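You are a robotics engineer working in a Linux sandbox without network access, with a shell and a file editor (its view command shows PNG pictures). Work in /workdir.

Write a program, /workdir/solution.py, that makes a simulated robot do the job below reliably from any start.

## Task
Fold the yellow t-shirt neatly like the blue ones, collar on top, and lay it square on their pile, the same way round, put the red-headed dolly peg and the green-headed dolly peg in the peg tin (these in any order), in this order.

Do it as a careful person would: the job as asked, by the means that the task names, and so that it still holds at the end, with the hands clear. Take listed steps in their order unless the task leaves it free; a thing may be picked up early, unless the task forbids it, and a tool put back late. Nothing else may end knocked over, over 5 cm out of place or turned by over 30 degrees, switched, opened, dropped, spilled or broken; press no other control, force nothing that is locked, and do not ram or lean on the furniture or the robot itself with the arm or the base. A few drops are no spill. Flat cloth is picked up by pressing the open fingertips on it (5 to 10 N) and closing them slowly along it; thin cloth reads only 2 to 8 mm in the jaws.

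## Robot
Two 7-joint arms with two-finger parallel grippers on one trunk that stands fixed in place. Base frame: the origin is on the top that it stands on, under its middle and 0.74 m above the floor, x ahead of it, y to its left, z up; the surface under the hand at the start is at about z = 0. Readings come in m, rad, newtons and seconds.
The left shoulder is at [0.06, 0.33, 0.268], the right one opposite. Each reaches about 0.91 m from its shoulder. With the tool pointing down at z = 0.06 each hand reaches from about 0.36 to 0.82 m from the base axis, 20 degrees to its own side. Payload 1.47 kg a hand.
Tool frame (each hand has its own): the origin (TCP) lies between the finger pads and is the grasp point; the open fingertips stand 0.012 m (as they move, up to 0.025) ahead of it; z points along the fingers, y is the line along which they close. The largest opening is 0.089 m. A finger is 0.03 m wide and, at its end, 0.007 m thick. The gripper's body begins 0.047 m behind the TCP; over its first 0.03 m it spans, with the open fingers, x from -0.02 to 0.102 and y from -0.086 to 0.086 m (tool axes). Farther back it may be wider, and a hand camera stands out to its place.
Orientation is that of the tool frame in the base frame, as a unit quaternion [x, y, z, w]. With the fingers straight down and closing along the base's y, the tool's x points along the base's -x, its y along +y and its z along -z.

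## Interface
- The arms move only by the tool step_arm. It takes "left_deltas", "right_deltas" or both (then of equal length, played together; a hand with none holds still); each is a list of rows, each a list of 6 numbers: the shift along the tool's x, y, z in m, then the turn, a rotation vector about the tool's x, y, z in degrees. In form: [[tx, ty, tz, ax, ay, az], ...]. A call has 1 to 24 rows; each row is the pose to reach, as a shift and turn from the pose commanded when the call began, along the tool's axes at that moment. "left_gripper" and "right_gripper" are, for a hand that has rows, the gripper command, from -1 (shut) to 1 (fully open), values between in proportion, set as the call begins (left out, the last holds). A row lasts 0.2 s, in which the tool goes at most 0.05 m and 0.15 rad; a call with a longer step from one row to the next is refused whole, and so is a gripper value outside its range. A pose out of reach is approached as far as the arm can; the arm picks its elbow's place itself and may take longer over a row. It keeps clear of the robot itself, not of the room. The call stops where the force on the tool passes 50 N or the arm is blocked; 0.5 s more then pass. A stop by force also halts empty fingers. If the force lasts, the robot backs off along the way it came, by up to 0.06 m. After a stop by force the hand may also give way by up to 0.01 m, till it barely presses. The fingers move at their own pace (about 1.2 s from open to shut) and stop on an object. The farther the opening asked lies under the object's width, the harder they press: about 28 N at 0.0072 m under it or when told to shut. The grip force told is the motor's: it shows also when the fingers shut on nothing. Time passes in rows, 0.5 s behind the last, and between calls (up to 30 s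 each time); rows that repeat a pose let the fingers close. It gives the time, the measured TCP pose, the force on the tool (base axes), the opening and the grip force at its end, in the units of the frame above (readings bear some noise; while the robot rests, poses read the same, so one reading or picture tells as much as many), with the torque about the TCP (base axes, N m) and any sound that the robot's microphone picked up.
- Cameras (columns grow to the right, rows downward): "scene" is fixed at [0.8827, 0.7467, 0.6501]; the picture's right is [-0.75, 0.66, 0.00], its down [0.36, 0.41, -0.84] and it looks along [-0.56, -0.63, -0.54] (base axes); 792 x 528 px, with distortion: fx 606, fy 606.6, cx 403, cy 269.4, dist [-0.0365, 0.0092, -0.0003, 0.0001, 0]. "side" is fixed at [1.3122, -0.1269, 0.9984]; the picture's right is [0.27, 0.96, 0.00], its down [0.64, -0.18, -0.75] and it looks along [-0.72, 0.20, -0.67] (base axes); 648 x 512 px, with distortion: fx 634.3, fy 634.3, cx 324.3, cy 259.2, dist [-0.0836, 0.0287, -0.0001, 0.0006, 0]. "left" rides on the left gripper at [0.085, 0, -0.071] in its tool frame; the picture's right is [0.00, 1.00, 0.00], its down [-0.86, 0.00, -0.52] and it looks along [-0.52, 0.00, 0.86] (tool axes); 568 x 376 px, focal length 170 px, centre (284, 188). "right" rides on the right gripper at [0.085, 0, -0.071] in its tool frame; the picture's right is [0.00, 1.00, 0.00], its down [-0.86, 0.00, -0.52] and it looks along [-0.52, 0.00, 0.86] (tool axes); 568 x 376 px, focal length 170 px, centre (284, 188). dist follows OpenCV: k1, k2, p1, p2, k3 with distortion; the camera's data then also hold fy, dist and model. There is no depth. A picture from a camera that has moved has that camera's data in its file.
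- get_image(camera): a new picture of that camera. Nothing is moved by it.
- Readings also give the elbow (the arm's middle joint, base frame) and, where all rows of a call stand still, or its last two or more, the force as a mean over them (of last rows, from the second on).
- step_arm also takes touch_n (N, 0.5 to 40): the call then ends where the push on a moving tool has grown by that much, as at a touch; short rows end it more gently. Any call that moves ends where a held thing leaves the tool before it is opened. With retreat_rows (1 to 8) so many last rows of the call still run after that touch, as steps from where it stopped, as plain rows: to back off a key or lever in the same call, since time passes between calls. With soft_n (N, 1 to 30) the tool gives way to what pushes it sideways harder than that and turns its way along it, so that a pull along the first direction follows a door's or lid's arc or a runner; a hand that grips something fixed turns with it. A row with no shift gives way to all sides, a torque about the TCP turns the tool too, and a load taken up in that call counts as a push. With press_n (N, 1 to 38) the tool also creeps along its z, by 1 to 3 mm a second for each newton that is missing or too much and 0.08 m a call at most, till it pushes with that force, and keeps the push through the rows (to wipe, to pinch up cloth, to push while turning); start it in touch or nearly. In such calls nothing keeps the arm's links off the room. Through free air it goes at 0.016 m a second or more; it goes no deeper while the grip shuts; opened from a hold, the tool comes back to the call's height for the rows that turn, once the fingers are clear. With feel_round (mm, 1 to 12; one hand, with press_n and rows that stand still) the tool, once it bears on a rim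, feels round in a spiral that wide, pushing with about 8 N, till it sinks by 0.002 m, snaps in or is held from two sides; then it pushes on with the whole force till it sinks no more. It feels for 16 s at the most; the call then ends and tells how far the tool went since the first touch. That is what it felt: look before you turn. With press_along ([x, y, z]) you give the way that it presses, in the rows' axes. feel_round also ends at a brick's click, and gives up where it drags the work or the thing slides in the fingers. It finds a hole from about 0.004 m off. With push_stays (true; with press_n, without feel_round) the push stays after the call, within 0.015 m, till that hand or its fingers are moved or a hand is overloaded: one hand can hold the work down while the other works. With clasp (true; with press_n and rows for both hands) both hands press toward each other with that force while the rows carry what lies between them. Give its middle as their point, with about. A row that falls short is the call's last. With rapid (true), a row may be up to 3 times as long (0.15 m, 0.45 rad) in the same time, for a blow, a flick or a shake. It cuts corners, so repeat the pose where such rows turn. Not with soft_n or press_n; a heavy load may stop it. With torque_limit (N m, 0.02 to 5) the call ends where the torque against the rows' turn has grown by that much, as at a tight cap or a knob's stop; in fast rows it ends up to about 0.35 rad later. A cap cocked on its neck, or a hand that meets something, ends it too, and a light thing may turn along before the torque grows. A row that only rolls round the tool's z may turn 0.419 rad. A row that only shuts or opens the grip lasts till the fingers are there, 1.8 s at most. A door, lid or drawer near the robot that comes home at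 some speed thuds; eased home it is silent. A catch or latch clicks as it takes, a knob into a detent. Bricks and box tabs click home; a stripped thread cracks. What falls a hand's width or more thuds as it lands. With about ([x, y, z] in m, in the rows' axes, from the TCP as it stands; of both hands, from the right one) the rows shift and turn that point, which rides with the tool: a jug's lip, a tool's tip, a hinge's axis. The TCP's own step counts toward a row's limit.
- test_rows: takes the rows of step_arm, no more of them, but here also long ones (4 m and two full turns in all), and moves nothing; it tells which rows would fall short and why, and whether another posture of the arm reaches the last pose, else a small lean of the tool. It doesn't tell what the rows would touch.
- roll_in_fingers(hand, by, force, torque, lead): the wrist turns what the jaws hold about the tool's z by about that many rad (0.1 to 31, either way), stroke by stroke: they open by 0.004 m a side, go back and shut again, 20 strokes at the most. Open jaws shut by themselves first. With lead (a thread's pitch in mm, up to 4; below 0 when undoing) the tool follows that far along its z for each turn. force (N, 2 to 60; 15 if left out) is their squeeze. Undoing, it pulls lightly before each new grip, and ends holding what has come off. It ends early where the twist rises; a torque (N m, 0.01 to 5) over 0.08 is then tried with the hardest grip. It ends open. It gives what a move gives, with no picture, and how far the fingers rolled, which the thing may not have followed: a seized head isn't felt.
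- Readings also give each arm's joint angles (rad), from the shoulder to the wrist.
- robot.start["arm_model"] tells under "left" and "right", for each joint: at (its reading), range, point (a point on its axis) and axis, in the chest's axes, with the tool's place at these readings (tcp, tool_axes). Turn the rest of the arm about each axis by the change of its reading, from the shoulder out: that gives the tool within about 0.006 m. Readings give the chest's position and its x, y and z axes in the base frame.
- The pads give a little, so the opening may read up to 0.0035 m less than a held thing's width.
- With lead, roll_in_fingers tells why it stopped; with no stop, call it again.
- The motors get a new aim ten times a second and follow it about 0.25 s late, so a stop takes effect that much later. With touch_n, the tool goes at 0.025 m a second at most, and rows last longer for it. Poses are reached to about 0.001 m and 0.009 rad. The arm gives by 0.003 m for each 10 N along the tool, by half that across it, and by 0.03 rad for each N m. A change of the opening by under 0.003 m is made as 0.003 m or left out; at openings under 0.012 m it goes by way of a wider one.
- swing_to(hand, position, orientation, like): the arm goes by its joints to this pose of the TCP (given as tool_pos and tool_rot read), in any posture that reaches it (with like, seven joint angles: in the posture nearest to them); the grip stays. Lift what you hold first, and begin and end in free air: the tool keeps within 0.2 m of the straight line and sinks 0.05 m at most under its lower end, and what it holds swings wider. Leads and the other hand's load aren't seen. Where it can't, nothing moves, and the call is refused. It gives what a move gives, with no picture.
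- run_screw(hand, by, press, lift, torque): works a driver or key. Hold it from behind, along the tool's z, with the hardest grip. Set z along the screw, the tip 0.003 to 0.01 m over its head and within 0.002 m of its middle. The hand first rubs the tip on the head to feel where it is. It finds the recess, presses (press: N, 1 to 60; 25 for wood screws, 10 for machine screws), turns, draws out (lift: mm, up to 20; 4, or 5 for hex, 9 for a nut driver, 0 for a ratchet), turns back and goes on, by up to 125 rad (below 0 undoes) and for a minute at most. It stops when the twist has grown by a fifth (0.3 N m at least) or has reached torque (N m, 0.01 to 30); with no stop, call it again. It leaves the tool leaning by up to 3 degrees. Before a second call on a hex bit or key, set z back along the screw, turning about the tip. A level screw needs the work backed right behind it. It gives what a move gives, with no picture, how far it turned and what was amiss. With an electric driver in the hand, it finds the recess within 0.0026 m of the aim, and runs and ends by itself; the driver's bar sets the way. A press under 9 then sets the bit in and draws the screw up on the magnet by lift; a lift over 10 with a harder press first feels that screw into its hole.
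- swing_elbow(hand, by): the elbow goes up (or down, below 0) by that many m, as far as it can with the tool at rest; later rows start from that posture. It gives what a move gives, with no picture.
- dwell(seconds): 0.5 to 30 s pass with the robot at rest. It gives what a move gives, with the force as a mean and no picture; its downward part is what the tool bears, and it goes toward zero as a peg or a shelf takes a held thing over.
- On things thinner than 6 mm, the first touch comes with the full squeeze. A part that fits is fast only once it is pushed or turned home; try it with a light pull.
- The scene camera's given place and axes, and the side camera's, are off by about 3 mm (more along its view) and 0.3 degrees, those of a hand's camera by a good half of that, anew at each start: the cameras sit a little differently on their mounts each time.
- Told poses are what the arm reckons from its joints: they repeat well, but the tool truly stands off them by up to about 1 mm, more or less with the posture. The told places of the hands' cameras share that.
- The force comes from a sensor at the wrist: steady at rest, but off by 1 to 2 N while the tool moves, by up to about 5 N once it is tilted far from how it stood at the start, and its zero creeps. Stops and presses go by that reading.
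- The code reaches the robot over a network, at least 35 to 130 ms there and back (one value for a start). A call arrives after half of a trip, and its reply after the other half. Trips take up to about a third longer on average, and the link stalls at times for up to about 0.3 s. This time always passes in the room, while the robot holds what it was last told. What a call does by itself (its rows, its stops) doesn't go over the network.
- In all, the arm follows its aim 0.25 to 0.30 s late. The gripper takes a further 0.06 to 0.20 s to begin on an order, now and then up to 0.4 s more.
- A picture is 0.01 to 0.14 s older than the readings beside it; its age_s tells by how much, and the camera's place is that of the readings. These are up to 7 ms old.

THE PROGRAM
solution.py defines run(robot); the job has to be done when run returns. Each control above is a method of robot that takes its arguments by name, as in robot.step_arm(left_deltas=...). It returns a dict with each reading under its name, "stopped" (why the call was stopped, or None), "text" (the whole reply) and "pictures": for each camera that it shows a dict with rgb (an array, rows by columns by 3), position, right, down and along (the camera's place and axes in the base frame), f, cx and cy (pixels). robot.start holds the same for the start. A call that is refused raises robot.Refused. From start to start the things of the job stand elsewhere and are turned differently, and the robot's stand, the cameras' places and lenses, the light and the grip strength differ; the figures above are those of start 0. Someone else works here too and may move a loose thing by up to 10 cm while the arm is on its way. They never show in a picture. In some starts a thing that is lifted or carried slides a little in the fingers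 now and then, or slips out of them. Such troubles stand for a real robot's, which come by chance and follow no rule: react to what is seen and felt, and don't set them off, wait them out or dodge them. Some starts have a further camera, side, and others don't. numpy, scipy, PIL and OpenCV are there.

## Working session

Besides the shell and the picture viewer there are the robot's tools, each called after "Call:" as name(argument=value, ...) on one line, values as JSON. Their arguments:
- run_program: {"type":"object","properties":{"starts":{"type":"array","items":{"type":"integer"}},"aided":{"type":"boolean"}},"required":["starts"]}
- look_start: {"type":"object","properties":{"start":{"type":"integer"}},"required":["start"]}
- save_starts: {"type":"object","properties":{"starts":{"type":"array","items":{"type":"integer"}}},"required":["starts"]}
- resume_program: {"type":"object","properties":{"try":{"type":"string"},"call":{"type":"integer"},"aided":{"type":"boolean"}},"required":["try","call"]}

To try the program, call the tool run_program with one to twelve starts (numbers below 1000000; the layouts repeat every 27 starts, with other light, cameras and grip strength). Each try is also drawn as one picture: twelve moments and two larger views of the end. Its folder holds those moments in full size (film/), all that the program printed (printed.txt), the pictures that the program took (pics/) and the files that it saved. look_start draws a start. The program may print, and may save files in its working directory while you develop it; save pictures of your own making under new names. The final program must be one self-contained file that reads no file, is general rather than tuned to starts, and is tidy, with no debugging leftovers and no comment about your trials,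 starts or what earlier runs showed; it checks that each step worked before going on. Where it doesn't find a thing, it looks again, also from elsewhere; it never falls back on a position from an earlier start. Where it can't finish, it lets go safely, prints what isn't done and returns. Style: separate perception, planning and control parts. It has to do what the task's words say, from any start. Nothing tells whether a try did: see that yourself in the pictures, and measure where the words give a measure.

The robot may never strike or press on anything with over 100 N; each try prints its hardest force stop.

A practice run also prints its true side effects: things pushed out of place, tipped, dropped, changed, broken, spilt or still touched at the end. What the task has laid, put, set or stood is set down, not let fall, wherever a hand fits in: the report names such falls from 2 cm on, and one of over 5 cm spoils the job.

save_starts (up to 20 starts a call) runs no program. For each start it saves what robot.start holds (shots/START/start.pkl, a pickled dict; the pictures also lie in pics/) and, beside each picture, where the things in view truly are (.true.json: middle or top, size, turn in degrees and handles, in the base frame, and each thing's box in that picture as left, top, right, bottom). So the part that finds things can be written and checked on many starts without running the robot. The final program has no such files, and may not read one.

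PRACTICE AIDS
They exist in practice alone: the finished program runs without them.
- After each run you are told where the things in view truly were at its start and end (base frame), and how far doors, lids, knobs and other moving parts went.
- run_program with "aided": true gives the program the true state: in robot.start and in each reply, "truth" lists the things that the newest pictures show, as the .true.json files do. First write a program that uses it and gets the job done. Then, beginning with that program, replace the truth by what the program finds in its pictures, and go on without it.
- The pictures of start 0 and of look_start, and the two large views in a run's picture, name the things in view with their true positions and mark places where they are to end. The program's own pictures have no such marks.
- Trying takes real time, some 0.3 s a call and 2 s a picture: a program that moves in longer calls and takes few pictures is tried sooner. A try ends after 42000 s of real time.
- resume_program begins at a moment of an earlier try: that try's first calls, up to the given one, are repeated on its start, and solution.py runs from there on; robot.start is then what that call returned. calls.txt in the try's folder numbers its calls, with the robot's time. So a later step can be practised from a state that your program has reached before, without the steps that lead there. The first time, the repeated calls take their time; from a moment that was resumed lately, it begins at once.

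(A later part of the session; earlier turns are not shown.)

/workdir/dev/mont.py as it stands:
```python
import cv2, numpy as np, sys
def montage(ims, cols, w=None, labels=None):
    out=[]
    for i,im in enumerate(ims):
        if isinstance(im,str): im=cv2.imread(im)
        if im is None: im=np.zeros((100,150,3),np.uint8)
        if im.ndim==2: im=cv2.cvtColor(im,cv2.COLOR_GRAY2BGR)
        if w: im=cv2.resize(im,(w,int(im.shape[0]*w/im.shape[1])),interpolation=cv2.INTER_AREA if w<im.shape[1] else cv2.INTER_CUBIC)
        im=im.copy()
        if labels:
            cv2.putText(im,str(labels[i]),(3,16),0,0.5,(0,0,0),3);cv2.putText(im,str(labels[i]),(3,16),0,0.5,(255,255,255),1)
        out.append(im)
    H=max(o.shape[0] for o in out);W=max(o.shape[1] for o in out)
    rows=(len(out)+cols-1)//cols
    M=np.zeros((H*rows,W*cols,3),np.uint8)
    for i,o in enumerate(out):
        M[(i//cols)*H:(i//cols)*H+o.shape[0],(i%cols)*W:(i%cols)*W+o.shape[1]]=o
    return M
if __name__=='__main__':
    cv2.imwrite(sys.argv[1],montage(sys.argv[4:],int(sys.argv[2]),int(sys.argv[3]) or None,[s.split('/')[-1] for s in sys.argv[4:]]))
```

Call:
run_program(starts=[0,7,1,12], aided=true)

```text
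start 0: the program ran to its end; ended at 32 s after 19 calls; force stops 0; side effects: none; picture: runs/004_start0/film.png
truly, at the start (base frame, m): yellow t-shirt middle [0.316, -0.126, 0.032], its own corners (two of the hem, then the upper outer ends) [[0.299, -0.049, 0.001], [0.318, -0.119, 0.001], [0.225, -0.19, 0.001], [0.384, -0.06, 0.001]], the middle of its top edge [0.306, -0.213, 0.005], 21% lying open; red-headed dolly peg middle [0.562, 0.356, 0.016], turned 39.0 degrees; peg tin top [0.442, 0.305, 0.012], turned 90.0 degrees; green-headed dolly peg middle [0.612, 0.286, 0.016], turned 4.0 degrees; folded blue t-shirt middle [0.519, 0.51, 0.039], turned 91.0 degrees; folded blue t-shirt middle [0.52, 0.518, 0.018], turned 89.0 degrees; linen board middle [0.52, 0.515, 0.004], turned 90.0 degrees; peg tin middle [0.442, 0.305, 0.031], turned 90.0 degrees; peg board middle [0.52, 0.305, 0.004], turned 90.0 degrees
truly, at the end (base frame, m): yellow t-shirt middle [0.566, -0.118, 0.02], its own corners (two of the hem, then the upper outer ends) [[0.377, 0.005, 0.002], [0.404, -0.251, 0.012], [0.588, -0.249, 0.011], [0.606, 0.088, 0.014]], the middle of its top edge [0.56, -0.153, 0.002], 51% lying open; red-headed dolly peg middle [0.562, 0.356, 0.016], turned 39.0 degrees; peg tin top [0.442, 0.305, 0.012], turned 90.0 degrees; green-headed dolly peg middle [0.612, 0.286, 0.016], turned 4.0 degrees; peg tin middle [0.442, 0.305, 0.031], turned 90.0 degrees; peg board middle [0.52, 0.305, 0.004], turned 90.0 degrees
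o l:[0.418 0.098 0.497] F[ 0.3 -2.6 -0.2] w0.0031 r:[ 0.421 -0.294  0.497] F[-0.2  2.5 -0.1] w0.0047 stopped in row 3 (left hand): the force on the tool changed by as much as was asked; the commanded pose now lies on the row's line, as far along as the tool got
   truth {'name': 'yellow t-shirt', 'centre': [0.428, -0.101, 0.403], 'corners': [[0.41, 0.138, 0.473], [0.388, -0.308, 0.483], [0.465, -0.289, 0.476], [0.42, 0.135, 0.471]], 'top_z': 0.495, 'own_corners': [[0.417, 0.017, 0.206], [0.442, -0.258, 0.241], [0.399, -0.301, 0.477], [0.414, 0.121, 0.459]], 'lies_open': 0.15, 'neck': [0.432, -0.104, 0.381]}
   [377s] shot 6 side 
   truth {'name': 'yellow t-shirt', 'centre': [0.428, -0.102, 0.403], 'corners': [[0.41, 0.138, 0.473], [0.388, -0.308, 0.483], [0.465, -0.289, 0.476], [0.42, 0.134, 0.471]], 'top_z': 0.495, 'own_corners': [[0.418, 0.016, 0.205], [0.439, -0.258, 0.241], [0.399, -0.301, 0.477], [0.414, 0.121, 0.459]], 'lies_open': 0.15, 'neck': [0.432, -0.104, 0.381]}
   [382s] shot 7 scene 
[561s t=23.0] go l:[0.62  0.092 0.04 ] F[ 0.1 -3.9  0.7] w0.0031 r:[ 0.622 -0.284  0.05 ] F[-8.1  1.6 20. ] w0.0047 
[710s t=27.1] still l:[0.62  0.091 0.039] F[-0.2  0.1 -0.3] w0.0443 r:[ 0.622 -0.283  0.051] F[ 0.  -0.5  0.2] w0.0443 
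[759s t=31.1] go l:[0.449 0.203 0.401] F[ 0.1 -0.1 -0.1] w0.0883 r:[ 0.352 -0.119  0.406] F[ 0.  -0.2 -0.2] w0.0887 
   truth {'name': 'yellow t-shirt', 'centre': [0.566, -0.118, 0.02], 'corners': [[0.377, 0.005, 0.002], [0.404, -0.251, 0.012], [0.634, -0.248, 0.042], [0.622, 0.106, 0.012]], 'top_z': 0.099, 'own_corners': [[0.377, 0.005, 0.002], [0.404, -0.251, 0.012], [0.588, -0.249, 0.011], [0.606, 0.088, 0.014]], 'lies_open': 0.51, 'neck': [0.56, -0.153, 0.002]}
   [763s] shot 8 side 
   truth {'name': 'yellow t-shirt', 'centre': [0.566, -0.118, 0.02], 'corners': [[0.377, 0.005, 0.002], [0.404, -0.251, 0.012], [0.634, -0.248, 0.042], [0.622, 0.106, 0.012]], 'top_z': 0.099, 'own_corners': [[0.377, 0.005, 0.002], [0.404, -0.251, 0.012], [0.588, -0.249, 0.011], [0.606, 0.088, 0.014]], 'lies_open': 0.51, 'neck': [0.56, -0.153, 0.002]}
   [765s] shot 9 scene 
   truth {'name': 'yellow t-shirt', 'centre': [0.566, -0.118, 0.02], 'corners': [[0.377, 0.005, 0.002], [0.404, -0.251, 0.012], [0.634, -0.248, 0.042], [0.622, 0.106, 0.012]], 'top_z': 0.099, 'own_corners': [[0.377, 0.005, 0.002], [0.404, -0.251, 0.012], [0.588, -0.249, 0.011], [0.606, 0.088, 0.014]], 'lies_open': 0.51, 'neck': [0.56, -0.153, 0.002]}
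   [766s] shot 10 right

start 7: the program ran to its end; ended at 45 s after 21 calls; force stops 0; side effects: none; picture: runs/004_start7/film.png
truly, at the start (base frame, m): yellow t-shirt middle [0.433, -0.224, 0.032], its own corners (two of the hem, then the upper outer ends) [[0.401, -0.151, 0.001], [0.434, -0.217, 0.001], [0.357, -0.306, 0.001], [0.486, -0.145, 0.001]], the middle of its top edge [0.441, -0.311, 0.005], 21% lying open; red-headed dolly peg middle [0.536, 0.162, 0.016], turned 115.0 degrees; peg tin top [0.442, 0.205, 0.012], turned 90.0 degrees; green-headed dolly peg middle [0.647, 0.122, 0.014], turned 92.0 degrees; peg tin middle [0.442, 0.205, 0.031], turned 90.0 degrees; peg board middle [0.52, 0.205, 0.004], turned 90.0 degrees; folded blue t-shirt middle [0.567, 0.405, 0.039], turned 94.0 degrees; folded blue t-shirt middle [0.565, 0.411, 0.018], turned 92.0 degrees; linen board middle [0.568, 0.41, 0.004], turned 93.0 degrees; ironing basket middle [0.501, -0.476, 0.04], turned 178.0 degrees
truly, at the end (base frame, m): yellow t-shirt middle [0.433, -0.224, 0.032], its own corners (two of the hem, then the upper outer ends) [[0.401, -0.151, 0.001], [0.434, -0.217, 0.001], [0.357, -0.306, 0.001], [0.486, -0.145, 0.001]], the middle of its top edge [0.441, -0.311, 0.005], 21% lying open; red-headed dolly peg middle [0.536, 0.162, 0.016], turned 115.0 degrees; peg tin top [0.442, 0.205, 0.012], turned 90.0 degrees; green-headed dolly peg middle [0.647, 0.122, 0.014], turned 92.0 degrees; peg tin middle [0.442, 0.205, 0.031], turned 90.0 degrees; peg board middle [0.52, 0.205, 0.004], turned 90.0 degrees; folded blue t-shirt middle [0.567, 0.405, 0.039], turned 94.0 degrees

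[154s t=31.6] go l:[0.422 0.097 0.482] F[ 0.1 -0.2  0.1] w0.0000 r:[ 0.418 -0.486  0.484] F[-0.2  0.2 -0.7] w0.0000 
[161s t=33.1] go l:[0.42  0.106 0.5  ] F[-0.1 -0.2 -0.3] w0.0000 r:[ 0.42  -0.495  0.5  ] F[ 0.1  0.1 -0.3] w0.0000 
   truth {'name': 'yellow t-shirt', 'centre': [0.433, -0.224, 0.032], 'corners': [[0.339, -0.311, 0.009], [0.427, -0.333, 0.002], [0.501, -0.122, 0.003], [0.444, -0.112, 0.004]], 'top_z': 0.111, 'own_corners': [[0.401, -0.151, 0.001], [0.434, -0.217, 0.001], [0.357, -0.306, 0.001], [0.486, -0.145, 0.001]], 'lies_open': 0.21, 'neck': [0.441, -0.311, 0.005]}
   [162s] shot 6 side 
   truth {'name': 'yellow t-shirt', 'centre': [0.433, -0.224, 0.032], 'corners': [[0.339, -0.311, 0.009], [0.427, -0.333, 0.002], [0.501, -0.122, 0.003], [0.444, -0.112, 0.004]], 'top_z': 0.111, 'own_corners': [[0.401, -0.151, 0.001], [0.434, -0.217, 0.001], [0.357, -0.306, 0.001], [0.486, -0.145, 0.001]], 'lies_open': 0.21, 'neck': [0.441, -0.311, 0.005]}
   [165s] shot 7 scene 
[186s t=38.6] go l:[0.462 0.103 0.096] F[-0.2 -0.1 -0.2] w0.0000 r:[ 0.484 -0.49   0.088] F[ 0.2  0.1 -0.5] w0.0000 
[196s t=41.2] still l:[0.462 0.103 0.096] F[-0.3 -0.1 -0.1] w0.0444 r:[ 0.484 -0.49   0.087] F[ 0.1 -0.3 -0.5] w0.0440 
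[205s t=44.5] go l:[0.45 0.2  0.4 ] F[-0.5 -0.3  0.2] w0.0888 r:[ 0.35  -0.224  0.421] F[-0.2  0.7 -0.5] w0.0884 
   truth {'name': 'yellow t-shirt', 'centre': [0.433, -0.224, 0.032], 'corners': [[0.339, -0.311, 0.009], [0.427, -0.333, 0.002], [0.501, -0.122, 0.003], [0.444, -0.112, 0.004]], 'top_z': 0.111, 'own_corners': [[0.401, -0.151, 0.001], [0.434, -0.217, 0.001], [0.357, -0.306, 0.001], [0.486, -0.145, 0.001]], 'lies_open': 0.21, 'neck': [0.441, -0.311, 0.005]}
   [209s] shot 8 side 
   truth {'name': 'yellow t-shirt', 'centre': [0.433, -0.224, 0.032], 'corners': [[0.339, -0.311, 0.009], [0.427, -0.333, 0.002], [0.501, -0.122, 0.003], [0.444, -0.112, 0.004]], 'top_z': 0.111, 'own_corners': [[0.401, -0.151, 0.001], [0.434, -0.217, 0.001], [0.357, -0.306, 0.001], [0.486, -0.145, 0.001]], 'lies_open': 0.21, 'neck': [0.441, -0.311, 0.005]}
   [211s] shot 9 scene 
   truth {'name': 'yellow t-shirt', 'centre': [0.433, -0.224, 0.032], 'corners': [[0.339, -0.311, 0.009], [0.427, -0.333, 0.002], [0.501, -0.122, 0.003], [0.444, -0.112, 0.004]], 'top_z': 0.111, 'own_corners': [[0.401, -0.151, 0.001], [0.434, -0.217, 0.001], [0.357, -0.306, 0.001], [0.486, -0.145, 0.001]], 'lies_open': 0.21, 'neck': [0.441, -0.311, 0.005]}
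   [212s] shot 10 right

start 1: the program ran to its end; ended at 41 s after 20 calls; force stops 0; side effects: none; picture: runs/004_start1/film.png
truly, at the start (base frame, m): yellow t-shirt middle [0.424, -0.191, 0.032], its own corners (two of the hem, then the upper outer ends) [[0.439, -0.113, 0.001], [0.429, -0.185, 0.001], [0.316, -0.215, 0.001], [0.513, -0.156, 0.001]], the middle of its top edge [0.382, -0.267, 0.005], 21% lying open; red-headed dolly peg middle [0.565, 0.193, 0.016], turned -98.0 degrees; peg tin top [0.451, 0.176, 0.012], turned 88.0 degrees; green-headed dolly peg middle [0.656, 0.233, 0.016], turned -29.0 degrees; folded blue t-shirt middle [0.519, 0.41, 0.039], turned 91.0 degrees; peg tin middle [0.451, 0.176, 0.031], turned 88.0 degrees; folded blue t-shirt middle [0.52, 0.419, 0.018], turned 89.0 degrees; linen board middle [0.52, 0.415, 0.004], turned 90.0 degrees; peg board middle [0.529, 0.174, 0.004], turned 88.0 degrees
truly, at the end (base frame, m): yellow t-shirt middle [0.424, -0.191, 0.032], its own corners (two of the hem, then the upper outer ends) [[0.439, -0.113, 0.001], [0.429, -0.185, 0.001], [0.316, -0.215, 0.001], [0.513, -0.156, 0.001]], the middle of its top edge [0.382, -0.267, 0.005], 21% lying open; red-headed dolly peg middle [0.565, 0.193, 0.016], turned -98.0 degrees; peg tin top [0.451, 0.176, 0.012], turned 88.0 degrees; green-headed dolly peg middle [0.656, 0.233, 0.016], turned -29.0 degrees; peg tin middle [0.451, 0.176, 0.031], turned 88.0 degrees; peg board middle [0.529, 0.174, 0.004], turned 88.0 degrees; folded blue t-shirt middle [0.519, 0.41, 0.039], turned 91.0 degrees; folded blue t-shirt middle [0.52, 0.419, 0.018], turned 89.0 degrees
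ot 5 side 
[65s t=20.6] go l:[0.479 0.027 0.296] F[ 0.2 -0.1  0. ] w0.0000 r:[ 0.373 -0.334  0.306] F[-0.1  0.1 -0.3] w0.0000 
[106s t=30.8] go l:[0.42  0.138 0.5  ] F[0.1 0.2 0.1] w0.0000 r:[ 0.42  -0.461  0.5  ] F[ 0.   0.2 -0.1] w0.0000 
   truth {'name': 'yellow t-shirt', 'centre': [0.424, -0.191, 0.032], 'corners': [[0.298, -0.209, 0.009], [0.358, -0.277, 0.002], [0.538, -0.145, 0.003], [0.498, -0.105, 0.004]], 'top_z': 0.111, 'own_corners': [[0.439, -0.113, 0.001], [0.429, -0.185, 0.001], [0.316, -0.215, 0.001], [0.513, -0.156, 0.001]], 'lies_open': 0.21, 'neck': [0.382, -0.267, 0.005]}
   [109s] shot 6 side 
   truth {'name': 'yellow t-shirt', 'centre': [0.424, -0.191, 0.032], 'corners': [[0.298, -0.209, 0.009], [0.358, -0.277, 0.002], [0.538, -0.145, 0.003], [0.498, -0.105, 0.004]], 'top_z': 0.111, 'own_corners': [[0.439, -0.113, 0.001], [0.429, -0.185, 0.001], [0.316, -0.215, 0.001], [0.513, -0.156, 0.001]], 'lies_open': 0.21, 'neck': [0.382, -0.267, 0.005]}
   [112s] shot 7 scene 
[130s t=35.5] go l:[0.492 0.136 0.084] F[0.4 0.1 0.4] w0.0000 r:[ 0.519 -0.455  0.075] F[-0.2  0.1 -0.2] w0.0000 
[135s t=37.3] still l:[0.492 0.136 0.085] F[0.  0.2 0.5] w0.0443 r:[ 0.518 -0.455  0.076] F[-0.1  0.1 -0.1] w0.0441 
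[146s t=40.3] go l:[0.45  0.199 0.4  ] F[0.3 0.1 0.3] w0.0888 r:[ 0.349 -0.192  0.42 ] F[-0.2  0.2  0. ] w0.0888 
   truth {'name': 'yellow t-shirt', 'centre': [0.424, -0.191, 0.032], 'corners': [[0.298, -0.209, 0.009], [0.358, -0.277, 0.002], [0.538, -0.145, 0.003], [0.498, -0.105, 0.004]], 'top_z': 0.111, 'own_corners': [[0.439, -0.113, 0.001], [0.429, -0.185, 0.001], [0.316, -0.215, 0.001], [0.513, -0.156, 0.001]], 'lies_open': 0.21, 'neck': [0.382, -0.267, 0.005]}
   [148s] shot 8 side 
   truth {'name': 'yellow t-shirt', 'centre': [0.424, -0.191, 0.032], 'corners': [[0.298, -0.209, 0.009], [0.358, -0.277, 0.002], [0.538, -0.145, 0.003], [0.498, -0.105, 0.004]], 'top_z': 0.111, 'own_corners': [[0.439, -0.113, 0.001], [0.429, -0.185, 0.001], [0.316, -0.215, 0.001], [0.513, -0.156, 0.001]], 'lies_open': 0.21, 'neck': [0.382, -0.267, 0.005]}
   [151s] shot 9 scene 
   truth {'name': 'yellow t-shirt', 'centre': [0.424, -0.191, 0.032], 'corners': [[0.298, -0.209, 0.009], [0.358, -0.277, 0.002], [0.538, -0.145, 0.003], [0.498, -0.105, 0.004]], 'top_z': 0.111, 'own_corners': [[0.439, -0.113, 0.001], [0.429, -0.185, 0.001], [0.316, -0.215, 0.001], [0.513, -0.156, 0.001]], 'lies_open': 0.21, 'neck': [0.382, -0.267, 0.005]}
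   [152s] shot 10 right

start 12: the program ran to its end; ended at 33 s after 20 calls; force stops 0; side effects: none; picture: runs/004_start12/film.png
truly, at the start (base frame, m): yellow t-shirt middle [0.425, -0.161, 0.032], its own corners (two of the hem, then the upper outer ends) [[0.39, -0.089, 0.001], [0.425, -0.153, 0.001], [0.352, -0.245, 0.001], [0.475, -0.08, 0.001]], the middle of its top edge [0.436, -0.247, 0.005], 21% lying open; red-headed dolly peg middle [0.54, 0.205, 0.016], turned 96.0 degrees; peg tin top [0.442, 0.205, 0.012], turned 90.0 degrees; green-headed dolly peg middle [0.641, 0.194, 0.016], turned -129.0 degrees; peg tin middle [0.442, 0.205, 0.031], turned 90.0 degrees; peg board middle [0.52, 0.205, 0.004], turned 90.0 degrees; folded blue t-shirt middle [0.531, 0.405, 0.039], turned 93.0 degrees
truly, at the end (base frame, m): yellow t-shirt middle [0.425, -0.161, 0.032], its own corners (two of the hem, then the upper outer ends) [[0.39, -0.089, 0.001], [0.425, -0.153, 0.001], [0.352, -0.245, 0.001], [0.475, -0.08, 0.001]], the middle of its top edge [0.436, -0.247, 0.005], 21% lying open; red-headed dolly peg middle [0.54, 0.205, 0.016], turned 96.0 degrees; peg tin top [0.442, 0.205, 0.012], turned 90.0 degrees; green-headed dolly peg middle [0.641, 0.194, 0.016], turned -129.0 degrees; peg tin middle [0.442, 0.205, 0.031], turned 90.0 degrees; peg board middle [0.52, 0.205, 0.004], turned 90.0 degrees; folded blue t-shirt middle [0.531, 0.405, 0.039], turned 93.0 degrees; folded blue t-shirt middle [0.53, 0.412, 0.018], turned 90.0 degrees; linen board middle [0.532, 0.41, 0.004], turned 92.0 degrees
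05]}
   [27s] shot 5 side 
[57s t=19.4] go l:[0.438 0.112 0.4  ] F[ 0.2 -0.1  0.1] w0.0000 r:[ 0.401 -0.36   0.395] F[ 0.  -0.1  0.4] w0.0000 
[75s t=23.6] go l:[0.427 0.149 0.465] F[0. 0. 0.] w0.0000 r:[ 0.414 -0.408  0.467] F[-0.2  0.3  0.5] w0.0000 
   truth {'name': 'yellow t-shirt', 'centre': [0.425, -0.161, 0.032], 'corners': [[0.334, -0.251, 0.009], [0.423, -0.27, 0.002], [0.489, -0.056, 0.003], [0.432, -0.048, 0.004]], 'top_z': 0.111, 'own_corners': [[0.39, -0.089, 0.001], [0.425, -0.153, 0.001], [0.352, -0.245, 0.001], [0.475, -0.08, 0.001]], 'lies_open': 0.21, 'neck': [0.436, -0.247, 0.005]}
   [77s] shot 6 side 
   truth {'name': 'yellow t-shirt', 'centre': [0.425, -0.161, 0.032], 'corners': [[0.334, -0.251, 0.009], [0.423, -0.27, 0.002], [0.489, -0.056, 0.003], [0.432, -0.048, 0.004]], 'top_z': 0.111, 'own_corners': [[0.39, -0.089, 0.001], [0.425, -0.153, 0.001], [0.352, -0.245, 0.001], [0.475, -0.08, 0.001]], 'lies_open': 0.21, 'neck': [0.436, -0.247, 0.005]}
   [79s] shot 7 scene 
[97s t=27.9] go l:[0.415 0.144 0.132] F[ 0.1 -0.1  0. ] w0.0000 r:[ 0.425 -0.405  0.125] F[ 0.3 -0.1  0.2] w0.0000 
[104s t=30.0] still l:[0.415 0.144 0.133] F[ 0.  -0.2  0. ] w0.0440 r:[ 0.425 -0.405  0.125] F[0.3 0.  0.3] w0.0440 
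[113s t=32.6] go l:[0.448 0.197 0.38 ] F[ 0.1 -0.1  0. ] w0.0888 r:[ 0.35  -0.159  0.42 ] F[ 0.  -0.5  0.2] w0.0885 
   truth {'name': 'yellow t-shirt', 'centre': [0.425, -0.161, 0.032], 'corners': [[0.334, -0.251, 0.009], [0.423, -0.27, 0.002], [0.489, -0.056, 0.003], [0.432, -0.048, 0.004]], 'top_z': 0.111, 'own_corners': [[0.39, -0.089, 0.001], [0.425, -0.153, 0.001], [0.352, -0.245, 0.001], [0.475, -0.08, 0.001]], 'lies_open': 0.21, 'neck': [0.436, -0.247, 0.005]}
   [115s] shot 8 side 
   truth {'name': 'yellow t-shirt', 'centre': [0.425, -0.161, 0.032], 'corners': [[0.334, -0.251, 0.009], [0.423, -0.27, 0.002], [0.489, -0.056, 0.003], [0.432, -0.048, 0.004]], 'top_z': 0.111, 'own_corners': [[0.39, -0.089, 0.001], [0.425, -0.153, 0.001], [0.352, -0.245, 0.001], [0.475, -0.08, 0.001]], 'lies_open': 0.21, 'neck': [0.436, -0.247, 0.005]}
   [118s] shot 9 scene 
   truth {'name': 'yellow t-shirt', 'centre': [0.425, -0.161, 0.032], 'corners': [[0.334, -0.251, 0.009], [0.423, -0.27, 0.002], [0.489, -0.056, 0.003], [0.432, -0.048, 0.004]], 'top_z': 0.111, 'own_corners': [[0.39, -0.089, 0.001], [0.425, -0.153, 0.001], [0.352, -0.245, 0.001], [0.475, -0.08, 0.001]], 'lies_open': 0.21, 'neck': [0.436, -0.247, 0.005]}
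   [119s] shot 10 right
```

```bash
cd /workdir; ls runs; for d in $(ls -d runs/* | tail -4); do echo $d; grep -E '^\[' $d/printed.txt | cut -c1-220; done
```

```text
003_start0
004_start0
004_start1
004_start12
004_start7
runs/004_start0
[8s t=4.0] go l:[ 0.446 -0.001  0.25 ] F[0.2 0.2 0. ] w0.0400 r:[ 0.223 -0.198  0.251] F[ 0.1 -0.2 -0.2] w0.0403 
[21s t=6.3] go l:[ 0.372 -0.071  0.036] F[0.2 0.1 0.1] w0.0400 r:[ 0.248 -0.178  0.036] F[-0.1 -0.2  0.2] w0.0403 
[50s t=7.6] still l:[ 0.372 -0.071  0.03 ] F[-0.5  0.4  5.2] w0.0403 r:[ 0.248 -0.179  0.029] F[-0.1  0.   0.8] w0.0403 
[170s t=10.9] still l:[ 0.374 -0.071  0.03 ] F[1.  0.6 6.8] w0.0037 r:[ 0.249 -0.178  0.028] F[-0.3 -0.6  5.7] w0.0047 
[315s t=15.4] go l:[0.418 0.08  0.496] F[ 0.1 -0.4 -0.5] w0.0031 r:[ 0.422 -0.276  0.496] F[ 0.   0.5 -0.3] w0.0047 
[372s t=17.4] go l:[0.418 0.098 0.497] F[ 0.3 -2.6 -0.2] w0.0031 r:[ 0.421 -0.294  0.497] F[-0.2  2.5 -0.1] w0.0047 stopped in row 3 (left hand): the force on the tool changed by as much as was asked; the commanded pose 
[561s t=23.0] go l:[0.62  0.092 0.04 ] F[ 0.1 -3.9  0.7] w0.0031 r:[ 0.622 -0.284  0.05 ] F[-8.1  1.6 20. ] w0.0047 
[710s t=27.1] still l:[0.62  0.091 0.039] F[-0.2  0.1 -0.3] w0.0443 r:[ 0.622 -0.283  0.051] F[ 0.  -0.5  0.2] w0.0443 
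[759s t=31.1] go l:[0.449 0.203 0.401] F[ 0.1 -0.1 -0.1] w0.0883 r:[ 0.352 -0.119  0.406] F[ 0.  -0.2 -0.2] w0.0887 
runs/004_start1
[5s t=2.4] go l:[0.514 0.111 0.284] F[ 0.2 -0.2  0.5] w0.0399 r:[ 0.344 -0.171  0.286] F[0.2 0.2 0.1] w0.0403 
[11s t=5.3] go l:[ 0.54  -0.08   0.107] F[ 0.3 -0.2  0.2] w0.0399 r:[ 0.319 -0.207  0.104] F[0.1 0.2 0. ] w0.0403 
[15s t=6.5] still l:[ 0.54  -0.079  0.098] F[0.  0.1 0.2] w0.0399 r:[ 0.318 -0.207  0.094] F[0.1 0.2 0.3] w0.0403 
[22s t=8.6] still l:[ 0.54  -0.078  0.087] F[0.3 0.1 0.4] w0.0000 r:[ 0.319 -0.207  0.085] F[0.1 0.  0. ] w0.0000 
[29s t=10.3] go l:[ 0.539 -0.082  0.091] F[0.3 0.3 0.3] w0.0000 r:[ 0.324 -0.208  0.114] F[ 0.1  0.1 -0.2] w0.0000 
[65s t=20.6] go l:[0.479 0.027 0.296] F[ 0.2 -0.1  0. ] w0.0000 r:[ 0.373 -0.334  0.306] F[-0.1  0.1 -0.3] w0.0000 
[106s t=30.8] go l:[0.42  0.138 0.5  ] F[0.1 0.2 0.1] w0.0000 r:[ 0.42  -0.461  0.5  ] F[ 0.   0.2 -0.1] w0.0000 
[130s t=35.5] go l:[0.492 0.136 0.084] F[0.4 0.1 0.4] w0.0000 r:[ 0.519 -0.455  0.075] F[-0.2  0.1 -0.2] w0.0000 
[135s t=37.3] still l:[0.492 0.136 0.085] F[0.  0.2 0.5] w0.0443 r:[ 0.518 -0.455  0.076] F[-0.1  0.1 -0.1] w0.0441 
[146s t=40.3] go l:[0.45  0.199 0.4  ] F[0.3 0.1 0.3] w0.0888 r:[ 0.349 -0.192  0.42 ] F[-0.2  0.2  0. ] w0.0888 
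runs/004_start12
[6s t=3.1] go l:[0.461 0.054 0.291] F[ 0.1 -0.2  0.1] w0.0403 r:[ 0.359 -0.209  0.279] F[-0.1  0.4  0.3] w0.0400 
[9s t=4.1] go l:[0.467 0.037 0.246] F[ 0.1 -0.3  0. ] w0.0403 r:[ 0.358 -0.223  0.214] F[0.  0.  0.3] w0.0400 
[11s t=5.3] still l:[0.467 0.037 0.238] F[-0.1 -0.2  0.2] w0.0403 r:[ 0.358 -0.222  0.206] F[ 0.2 -0.1  0.3] w0.0400 
[20s t=7.9] still l:[0.467 0.036 0.227] F[ 0.  -0.2  0.2] w0.0000 r:[ 0.358 -0.222  0.192] F[ 0.1 -0.4  0.2] w0.0000 
[25s t=9.1] go l:[0.472 0.003 0.217] F[-0.2 -0.1  0.2] w0.0000 r:[ 0.367 -0.228  0.197] F[0.2 0.1 0.3] w0.0000 
[57s t=19.4] go l:[0.438 0.112 0.4  ] F[ 0.2 -0.1  0.1] w0.0000 r:[ 0.401 -0.36   0.395] F[ 0.  -0.1  0.4] w0.0000 
[75s t=23.6] go l:[0.427 0.149 0.465] F[0. 0. 0.] w0.0000 r:[ 0.414 -0.408  0.467] F[-0.2  0.3  0.5] w0.0000 
[97s t=27.9] go l:[0.415 0.144 0.132] F[ 0.1 -0.1  0. ] w0.0000 r:[ 0.425 -0.405  0.125] F[ 0.3 -0.1  0.2] w0.0000 
[104s t=30.0] still l:[0.415 0.144 0.133] F[ 0.  -0.2  0. ] w0.0440 r:[ 0.425 -0.405  0.125] F[0.3 0.  0.3] w0.0440 
[113s t=32.6] go l:[0.448 0.197 0.38 ] F[ 0.1 -0.1  0. ] w0.0888 r:[ 0.35  -0.159  0.42 ] F[ 0.  -0.5  0.2] w0.0885 
runs/004_start7
[8s t=3.7] go l:[0.492 0.024 0.265] F[-0.6  0.2 -0.1] w0.0400 r:[ 0.384 -0.26   0.272] F[ 0.2  0.3 -0.4] w0.0396 
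[15s t=6.5] go l:[ 0.503 -0.099  0.076] F[-0.7 -0.1 -0.4] w0.0400 r:[ 0.358 -0.315  0.052] F[0.2 1.1 1.2] w0.0396 
[20s t=7.9] still l:[ 0.502 -0.098  0.067] F[-0.4 -0.2 -0.3] w0.0400 r:[ 0.358 -0.315  0.051] F[-1.1  2.1  5.6] w0.0396 
[47s t=10.2] still l:[ 0.503 -0.098  0.057] F[-0.3 -0.1 -0.1] w0.0000 r:[ 0.358 -0.316  0.045] F[-3.3 -1.1  9.8] w0.0000 
[74s t=11.4] go l:[ 0.503 -0.098  0.061] F[-0.3  0.1 -0.5] w0.0000 r:[ 0.362 -0.31   0.081] F[0.1 0.  0.3] w0.0000 
[115s t=21.6] go l:[ 0.462 -0.001  0.272] F[-0.3  0.  -0.8] w0.0000 r:[ 0.39  -0.398  0.282] F[-0.3  0.  -0.5] w0.0000 
[154s t=31.6] go l:[0.422 0.097 0.482] F[ 0.1 -0.2  0.1] w0.0000 r:[ 0.418 -0.486  0.484] F[-0.2  0.2 -0.7] w0.0000 
[161s t=33.1] go l:[0.42  0.106 0.5  ] F[-0.1 -0.2 -0.3] w0.0000 r:[ 0.42  -0.495  0.5  ] F[ 0.1  0.1 -0.3] w0.0000 
[186s t=38.6] go l:[0.462 0.103 0.096] F[-0.2 -0.1 -0.2] w0.0000 r:[ 0.484 -0.49   0.088] F[ 0.2  0.1 -0.5] w0.0000 
[196s t=41.2] still l:[0.462 0.103 0.096] F[-0.3 -0.1 -0.1] w0.0444 r:[ 0.484 -0.49   0.087] F[ 0.1 -0.3 -0.5] w0.0440 
[205s t=44.5] go l:[0.45 0.2  0.4 ] F[-0.5 -0.3  0.2] w0.0888 r:[ 0.35  -0.224  0.421] F[-0.2  0.7 -0.5] w0.0884 
```

```bash
cd /workdir; P=runs/004_start0/pics; ls $P | grep png | tr '\n' ' '; python3 dev/mont.py tmp/a.png 3 600 $(ls $P/*.png | grep -v 000_ | grep -v -E '^x' | sed -n '1,4p;6,10p')
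```

```text
000_left.png 000_right.png 000_scene.png 000_side.png 005_left.png 006_right.png 008_left.png 009_right.png 012_side.png 014_side.png 015_scene.png 021_side.png 022_scene.png 023_right.png 
```

View /workdir/tmp/a.png

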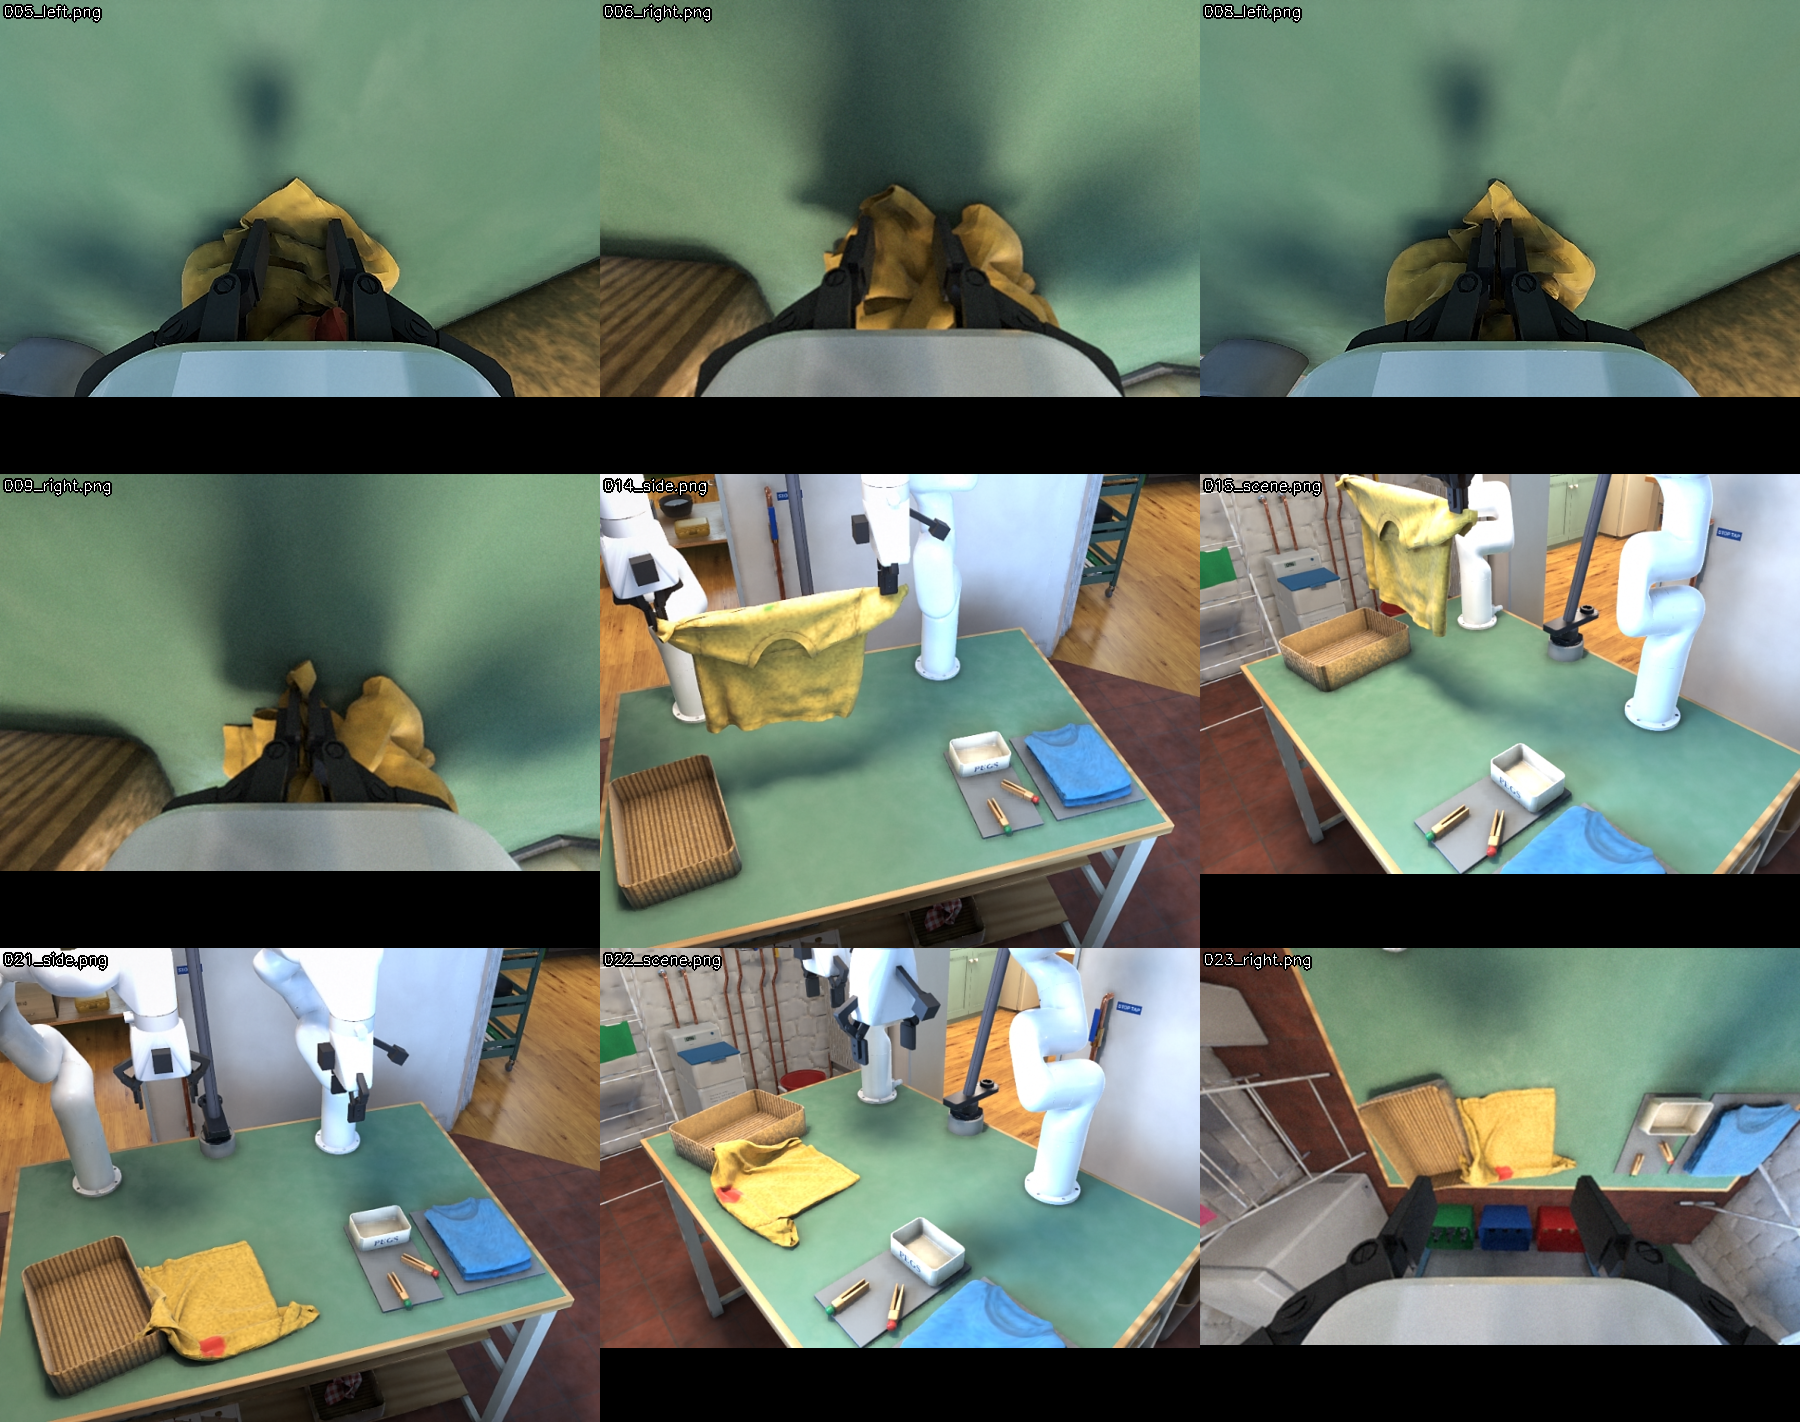

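```bash
cd /workdir
cat > dev/cam.py <<'E'
import numpy as np, cv2, json, pickle
def load(png):
    c=json.load(open(png[:-4]+'.json')); c={k:(np.array(v) if isinstance(v,list) else v) for k,v in c.items()}
    c['rgb']=cv2.imread(png)[:,:,::-1].copy(); return c
def project(c,P):
    d=P-c['position']; z=d@c['along']; zz=np.maximum(z,1e-6); x=d@c['right']/zz; y=d@c['down']/zz
    r2=x*x+y*y
    if 'dist' in c:
        k1,k2,p1,p2,k3=c['dist']; f=1+k1*r2+k2*r2*r2+k3*r2**3
        x,y=x*f+2*p1*x*y+p2*(r2+2*x*x), y*f+p1*(r2+2*y*y)+2*p2*x*y
    u=c['f']*x+c['cx']; v=c.get('fy',c['f'])*y+c['cy']
    bad=(z<0.01)|(r2>(1.5 if 'dist' in c else 9))
    return np.where(bad,-1e4,u),np.where(bad,-1e4,v)
def ortho(c,x0=-0.1,x1=0.8,y0=-0.7,y1=0.75,res=0.002,z=0.):
    X,Y=np.meshgrid(np.arange(x0,x1,res),np.arange(y0,y1,res),indexing='ij')
    u,v=project(c,np.stack([X,Y,np.full_like(X,z)],-1))
    return cv2.remap(c['rgb'],u.astype('f4'),v.astype('f4'),cv2.INTER_LINEAR)
E
python3 - <<'E'
import sys; sys.path.insert(0,'dev')
from mont import *; from cam import *
ims=[];L=[0,1,2,3,7,10,11,16,18,20,24,26]
for i in L:
    s=pickle.load(open(f'shots/{i}/start.pkl','rb'))
    O=[ortho(p,res=0.003).astype(float) for k,p in s['pictures'].items() if k in('scene','side')]
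    g=[(o[...,1]-o[...,0]>15) for o in O]
    o=np.where((O[0].sum(-1)==0)[...,None]|(g[1]&~g[0])[...,None],O[1],O[0]).astype('u1')[:,:,::-1].copy()
    for x in np.arange(0,0.8,0.1):
        for y in np.arange(-0.6,0.75,0.1): cv2.circle(o,(int((y+0.7)/0.003),int((x+0.1)/0.003)),2 if abs(y)<1e-6 or x==0 else 1,(0,0,255),-1)
    ims.append(o)
    print(i,np.round(s['left_joint angles'],1),np.round(s['right_joint angles'],1),s['left_tool_rot'],s['right_tool_rot'])
cv2.imwrite('tmp/a.png',montage(ims,3,None,L))
E
```

```text
0 [-1.5 -0.3  1.   2.   0.3  1.3  2.6] [ 0.5  0.1  0.1  1.6 -0.   1.5 -2.5] [0.0, 1.0, 0.0, 0.0] [0.001, 1.0, 0.0, 0.001]
1 [ 1.2 -0.5 -0.9  2.1 -0.4  1.4 -2.7] [ 1.1 -0.4 -0.4  2.2 -0.2  1.4 -2.4] [-0.001, 1.0, -0.001, 0.001] [0.0, 1.0, 0.0, 0.0]
2 [ 1.  -0.9 -0.7  2.3 -0.5  1.6 -2.6] [ 0.7 -0.2 -0.1  2.  -0.   1.3 -2.5] [-0.001, 1.0, 0.0, 0.0] [0.0, 1.0, 0.0, 0.0]
3 [ 1.1 -0.6 -0.4  2.2 -0.3  1.5 -2.4] [ 0.8 -0.2 -0.1  2.  -0.   1.4 -2.5] [0.0, 1.0, -0.001, 0.0] [0.001, 1.0, 0.0, 0.0]
7 [ 0.7 -0.3 -0.3  2.1 -0.1  1.3 -2.7] [ 1.5 -0.4 -0.9  2.1 -0.3  1.4 -2.4] [-0.001, 1.0, 0.0, 0.0] [0.0, 1.0, 0.0, 0.001]
10 [ 1.3 -1.  -0.8  2.1 -0.6  1.8 -2.4] [ 0.7 -0.2  0.   2.   0.   1.4 -2.5] [0.0, 1.0, 0.0, 0.001] [0.0, 1.0, 0.0, 0.0]
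11 [-0.6 -0.4  0.2  2.3  0.1  1.3  2.7] [ 0.8  0.1  0.1  1.6 -0.   1.5 -2.3] [0.0, 1.0, 0.0, 0.0] [-0.001, 1.0, 0.0, -0.001]
16 [-0.7 -0.4  0.3  2.1  0.1  1.4  2.7] [ 0.8  0.1  0.1  1.5 -0.   1.5 -2.3] [-0.001, 1.0, 0.0, 0.0] [-0.001, 1.0, 0.002, 0.0]
18 [ 0.9 -0.5 -0.7  2.2 -0.3  1.4 -2.8] [ 0.7 -0.2  0.   2.   0.   1.3 -2.5] [0.0, 1.0, 0.0, 0.0] [0.0, 1.0, 0.0, 0.0]
20 [ 1.4 -0.7 -0.8  2.2 -0.5  1.6 -2.4] [ 1.  -0.3 -0.3  2.  -0.1  1.4 -2.4] [0.0, 1.0, 0.003, 0.0] [0.0, 1.0, 0.0, 0.0]
24 [ 1.4 -1.  -0.7  2.1 -0.6  1.9 -2.3] [ 0.5  0.2  0.2  1.6 -0.   1.4 -2.4] [0.0, 1.0, 0.0, -0.001] [0.0, 1.0, -0.001, -0.001]
26 [ 1.4 -0.8 -0.9  2.  -0.6  1.7 -2.6] [ 0.6 -0.2  0.1  2.   0.   1.3 -2.5] [0.0, 1.0, 0.0, 0.0] [0.0, 1.0, 0.0, 0.0]
```

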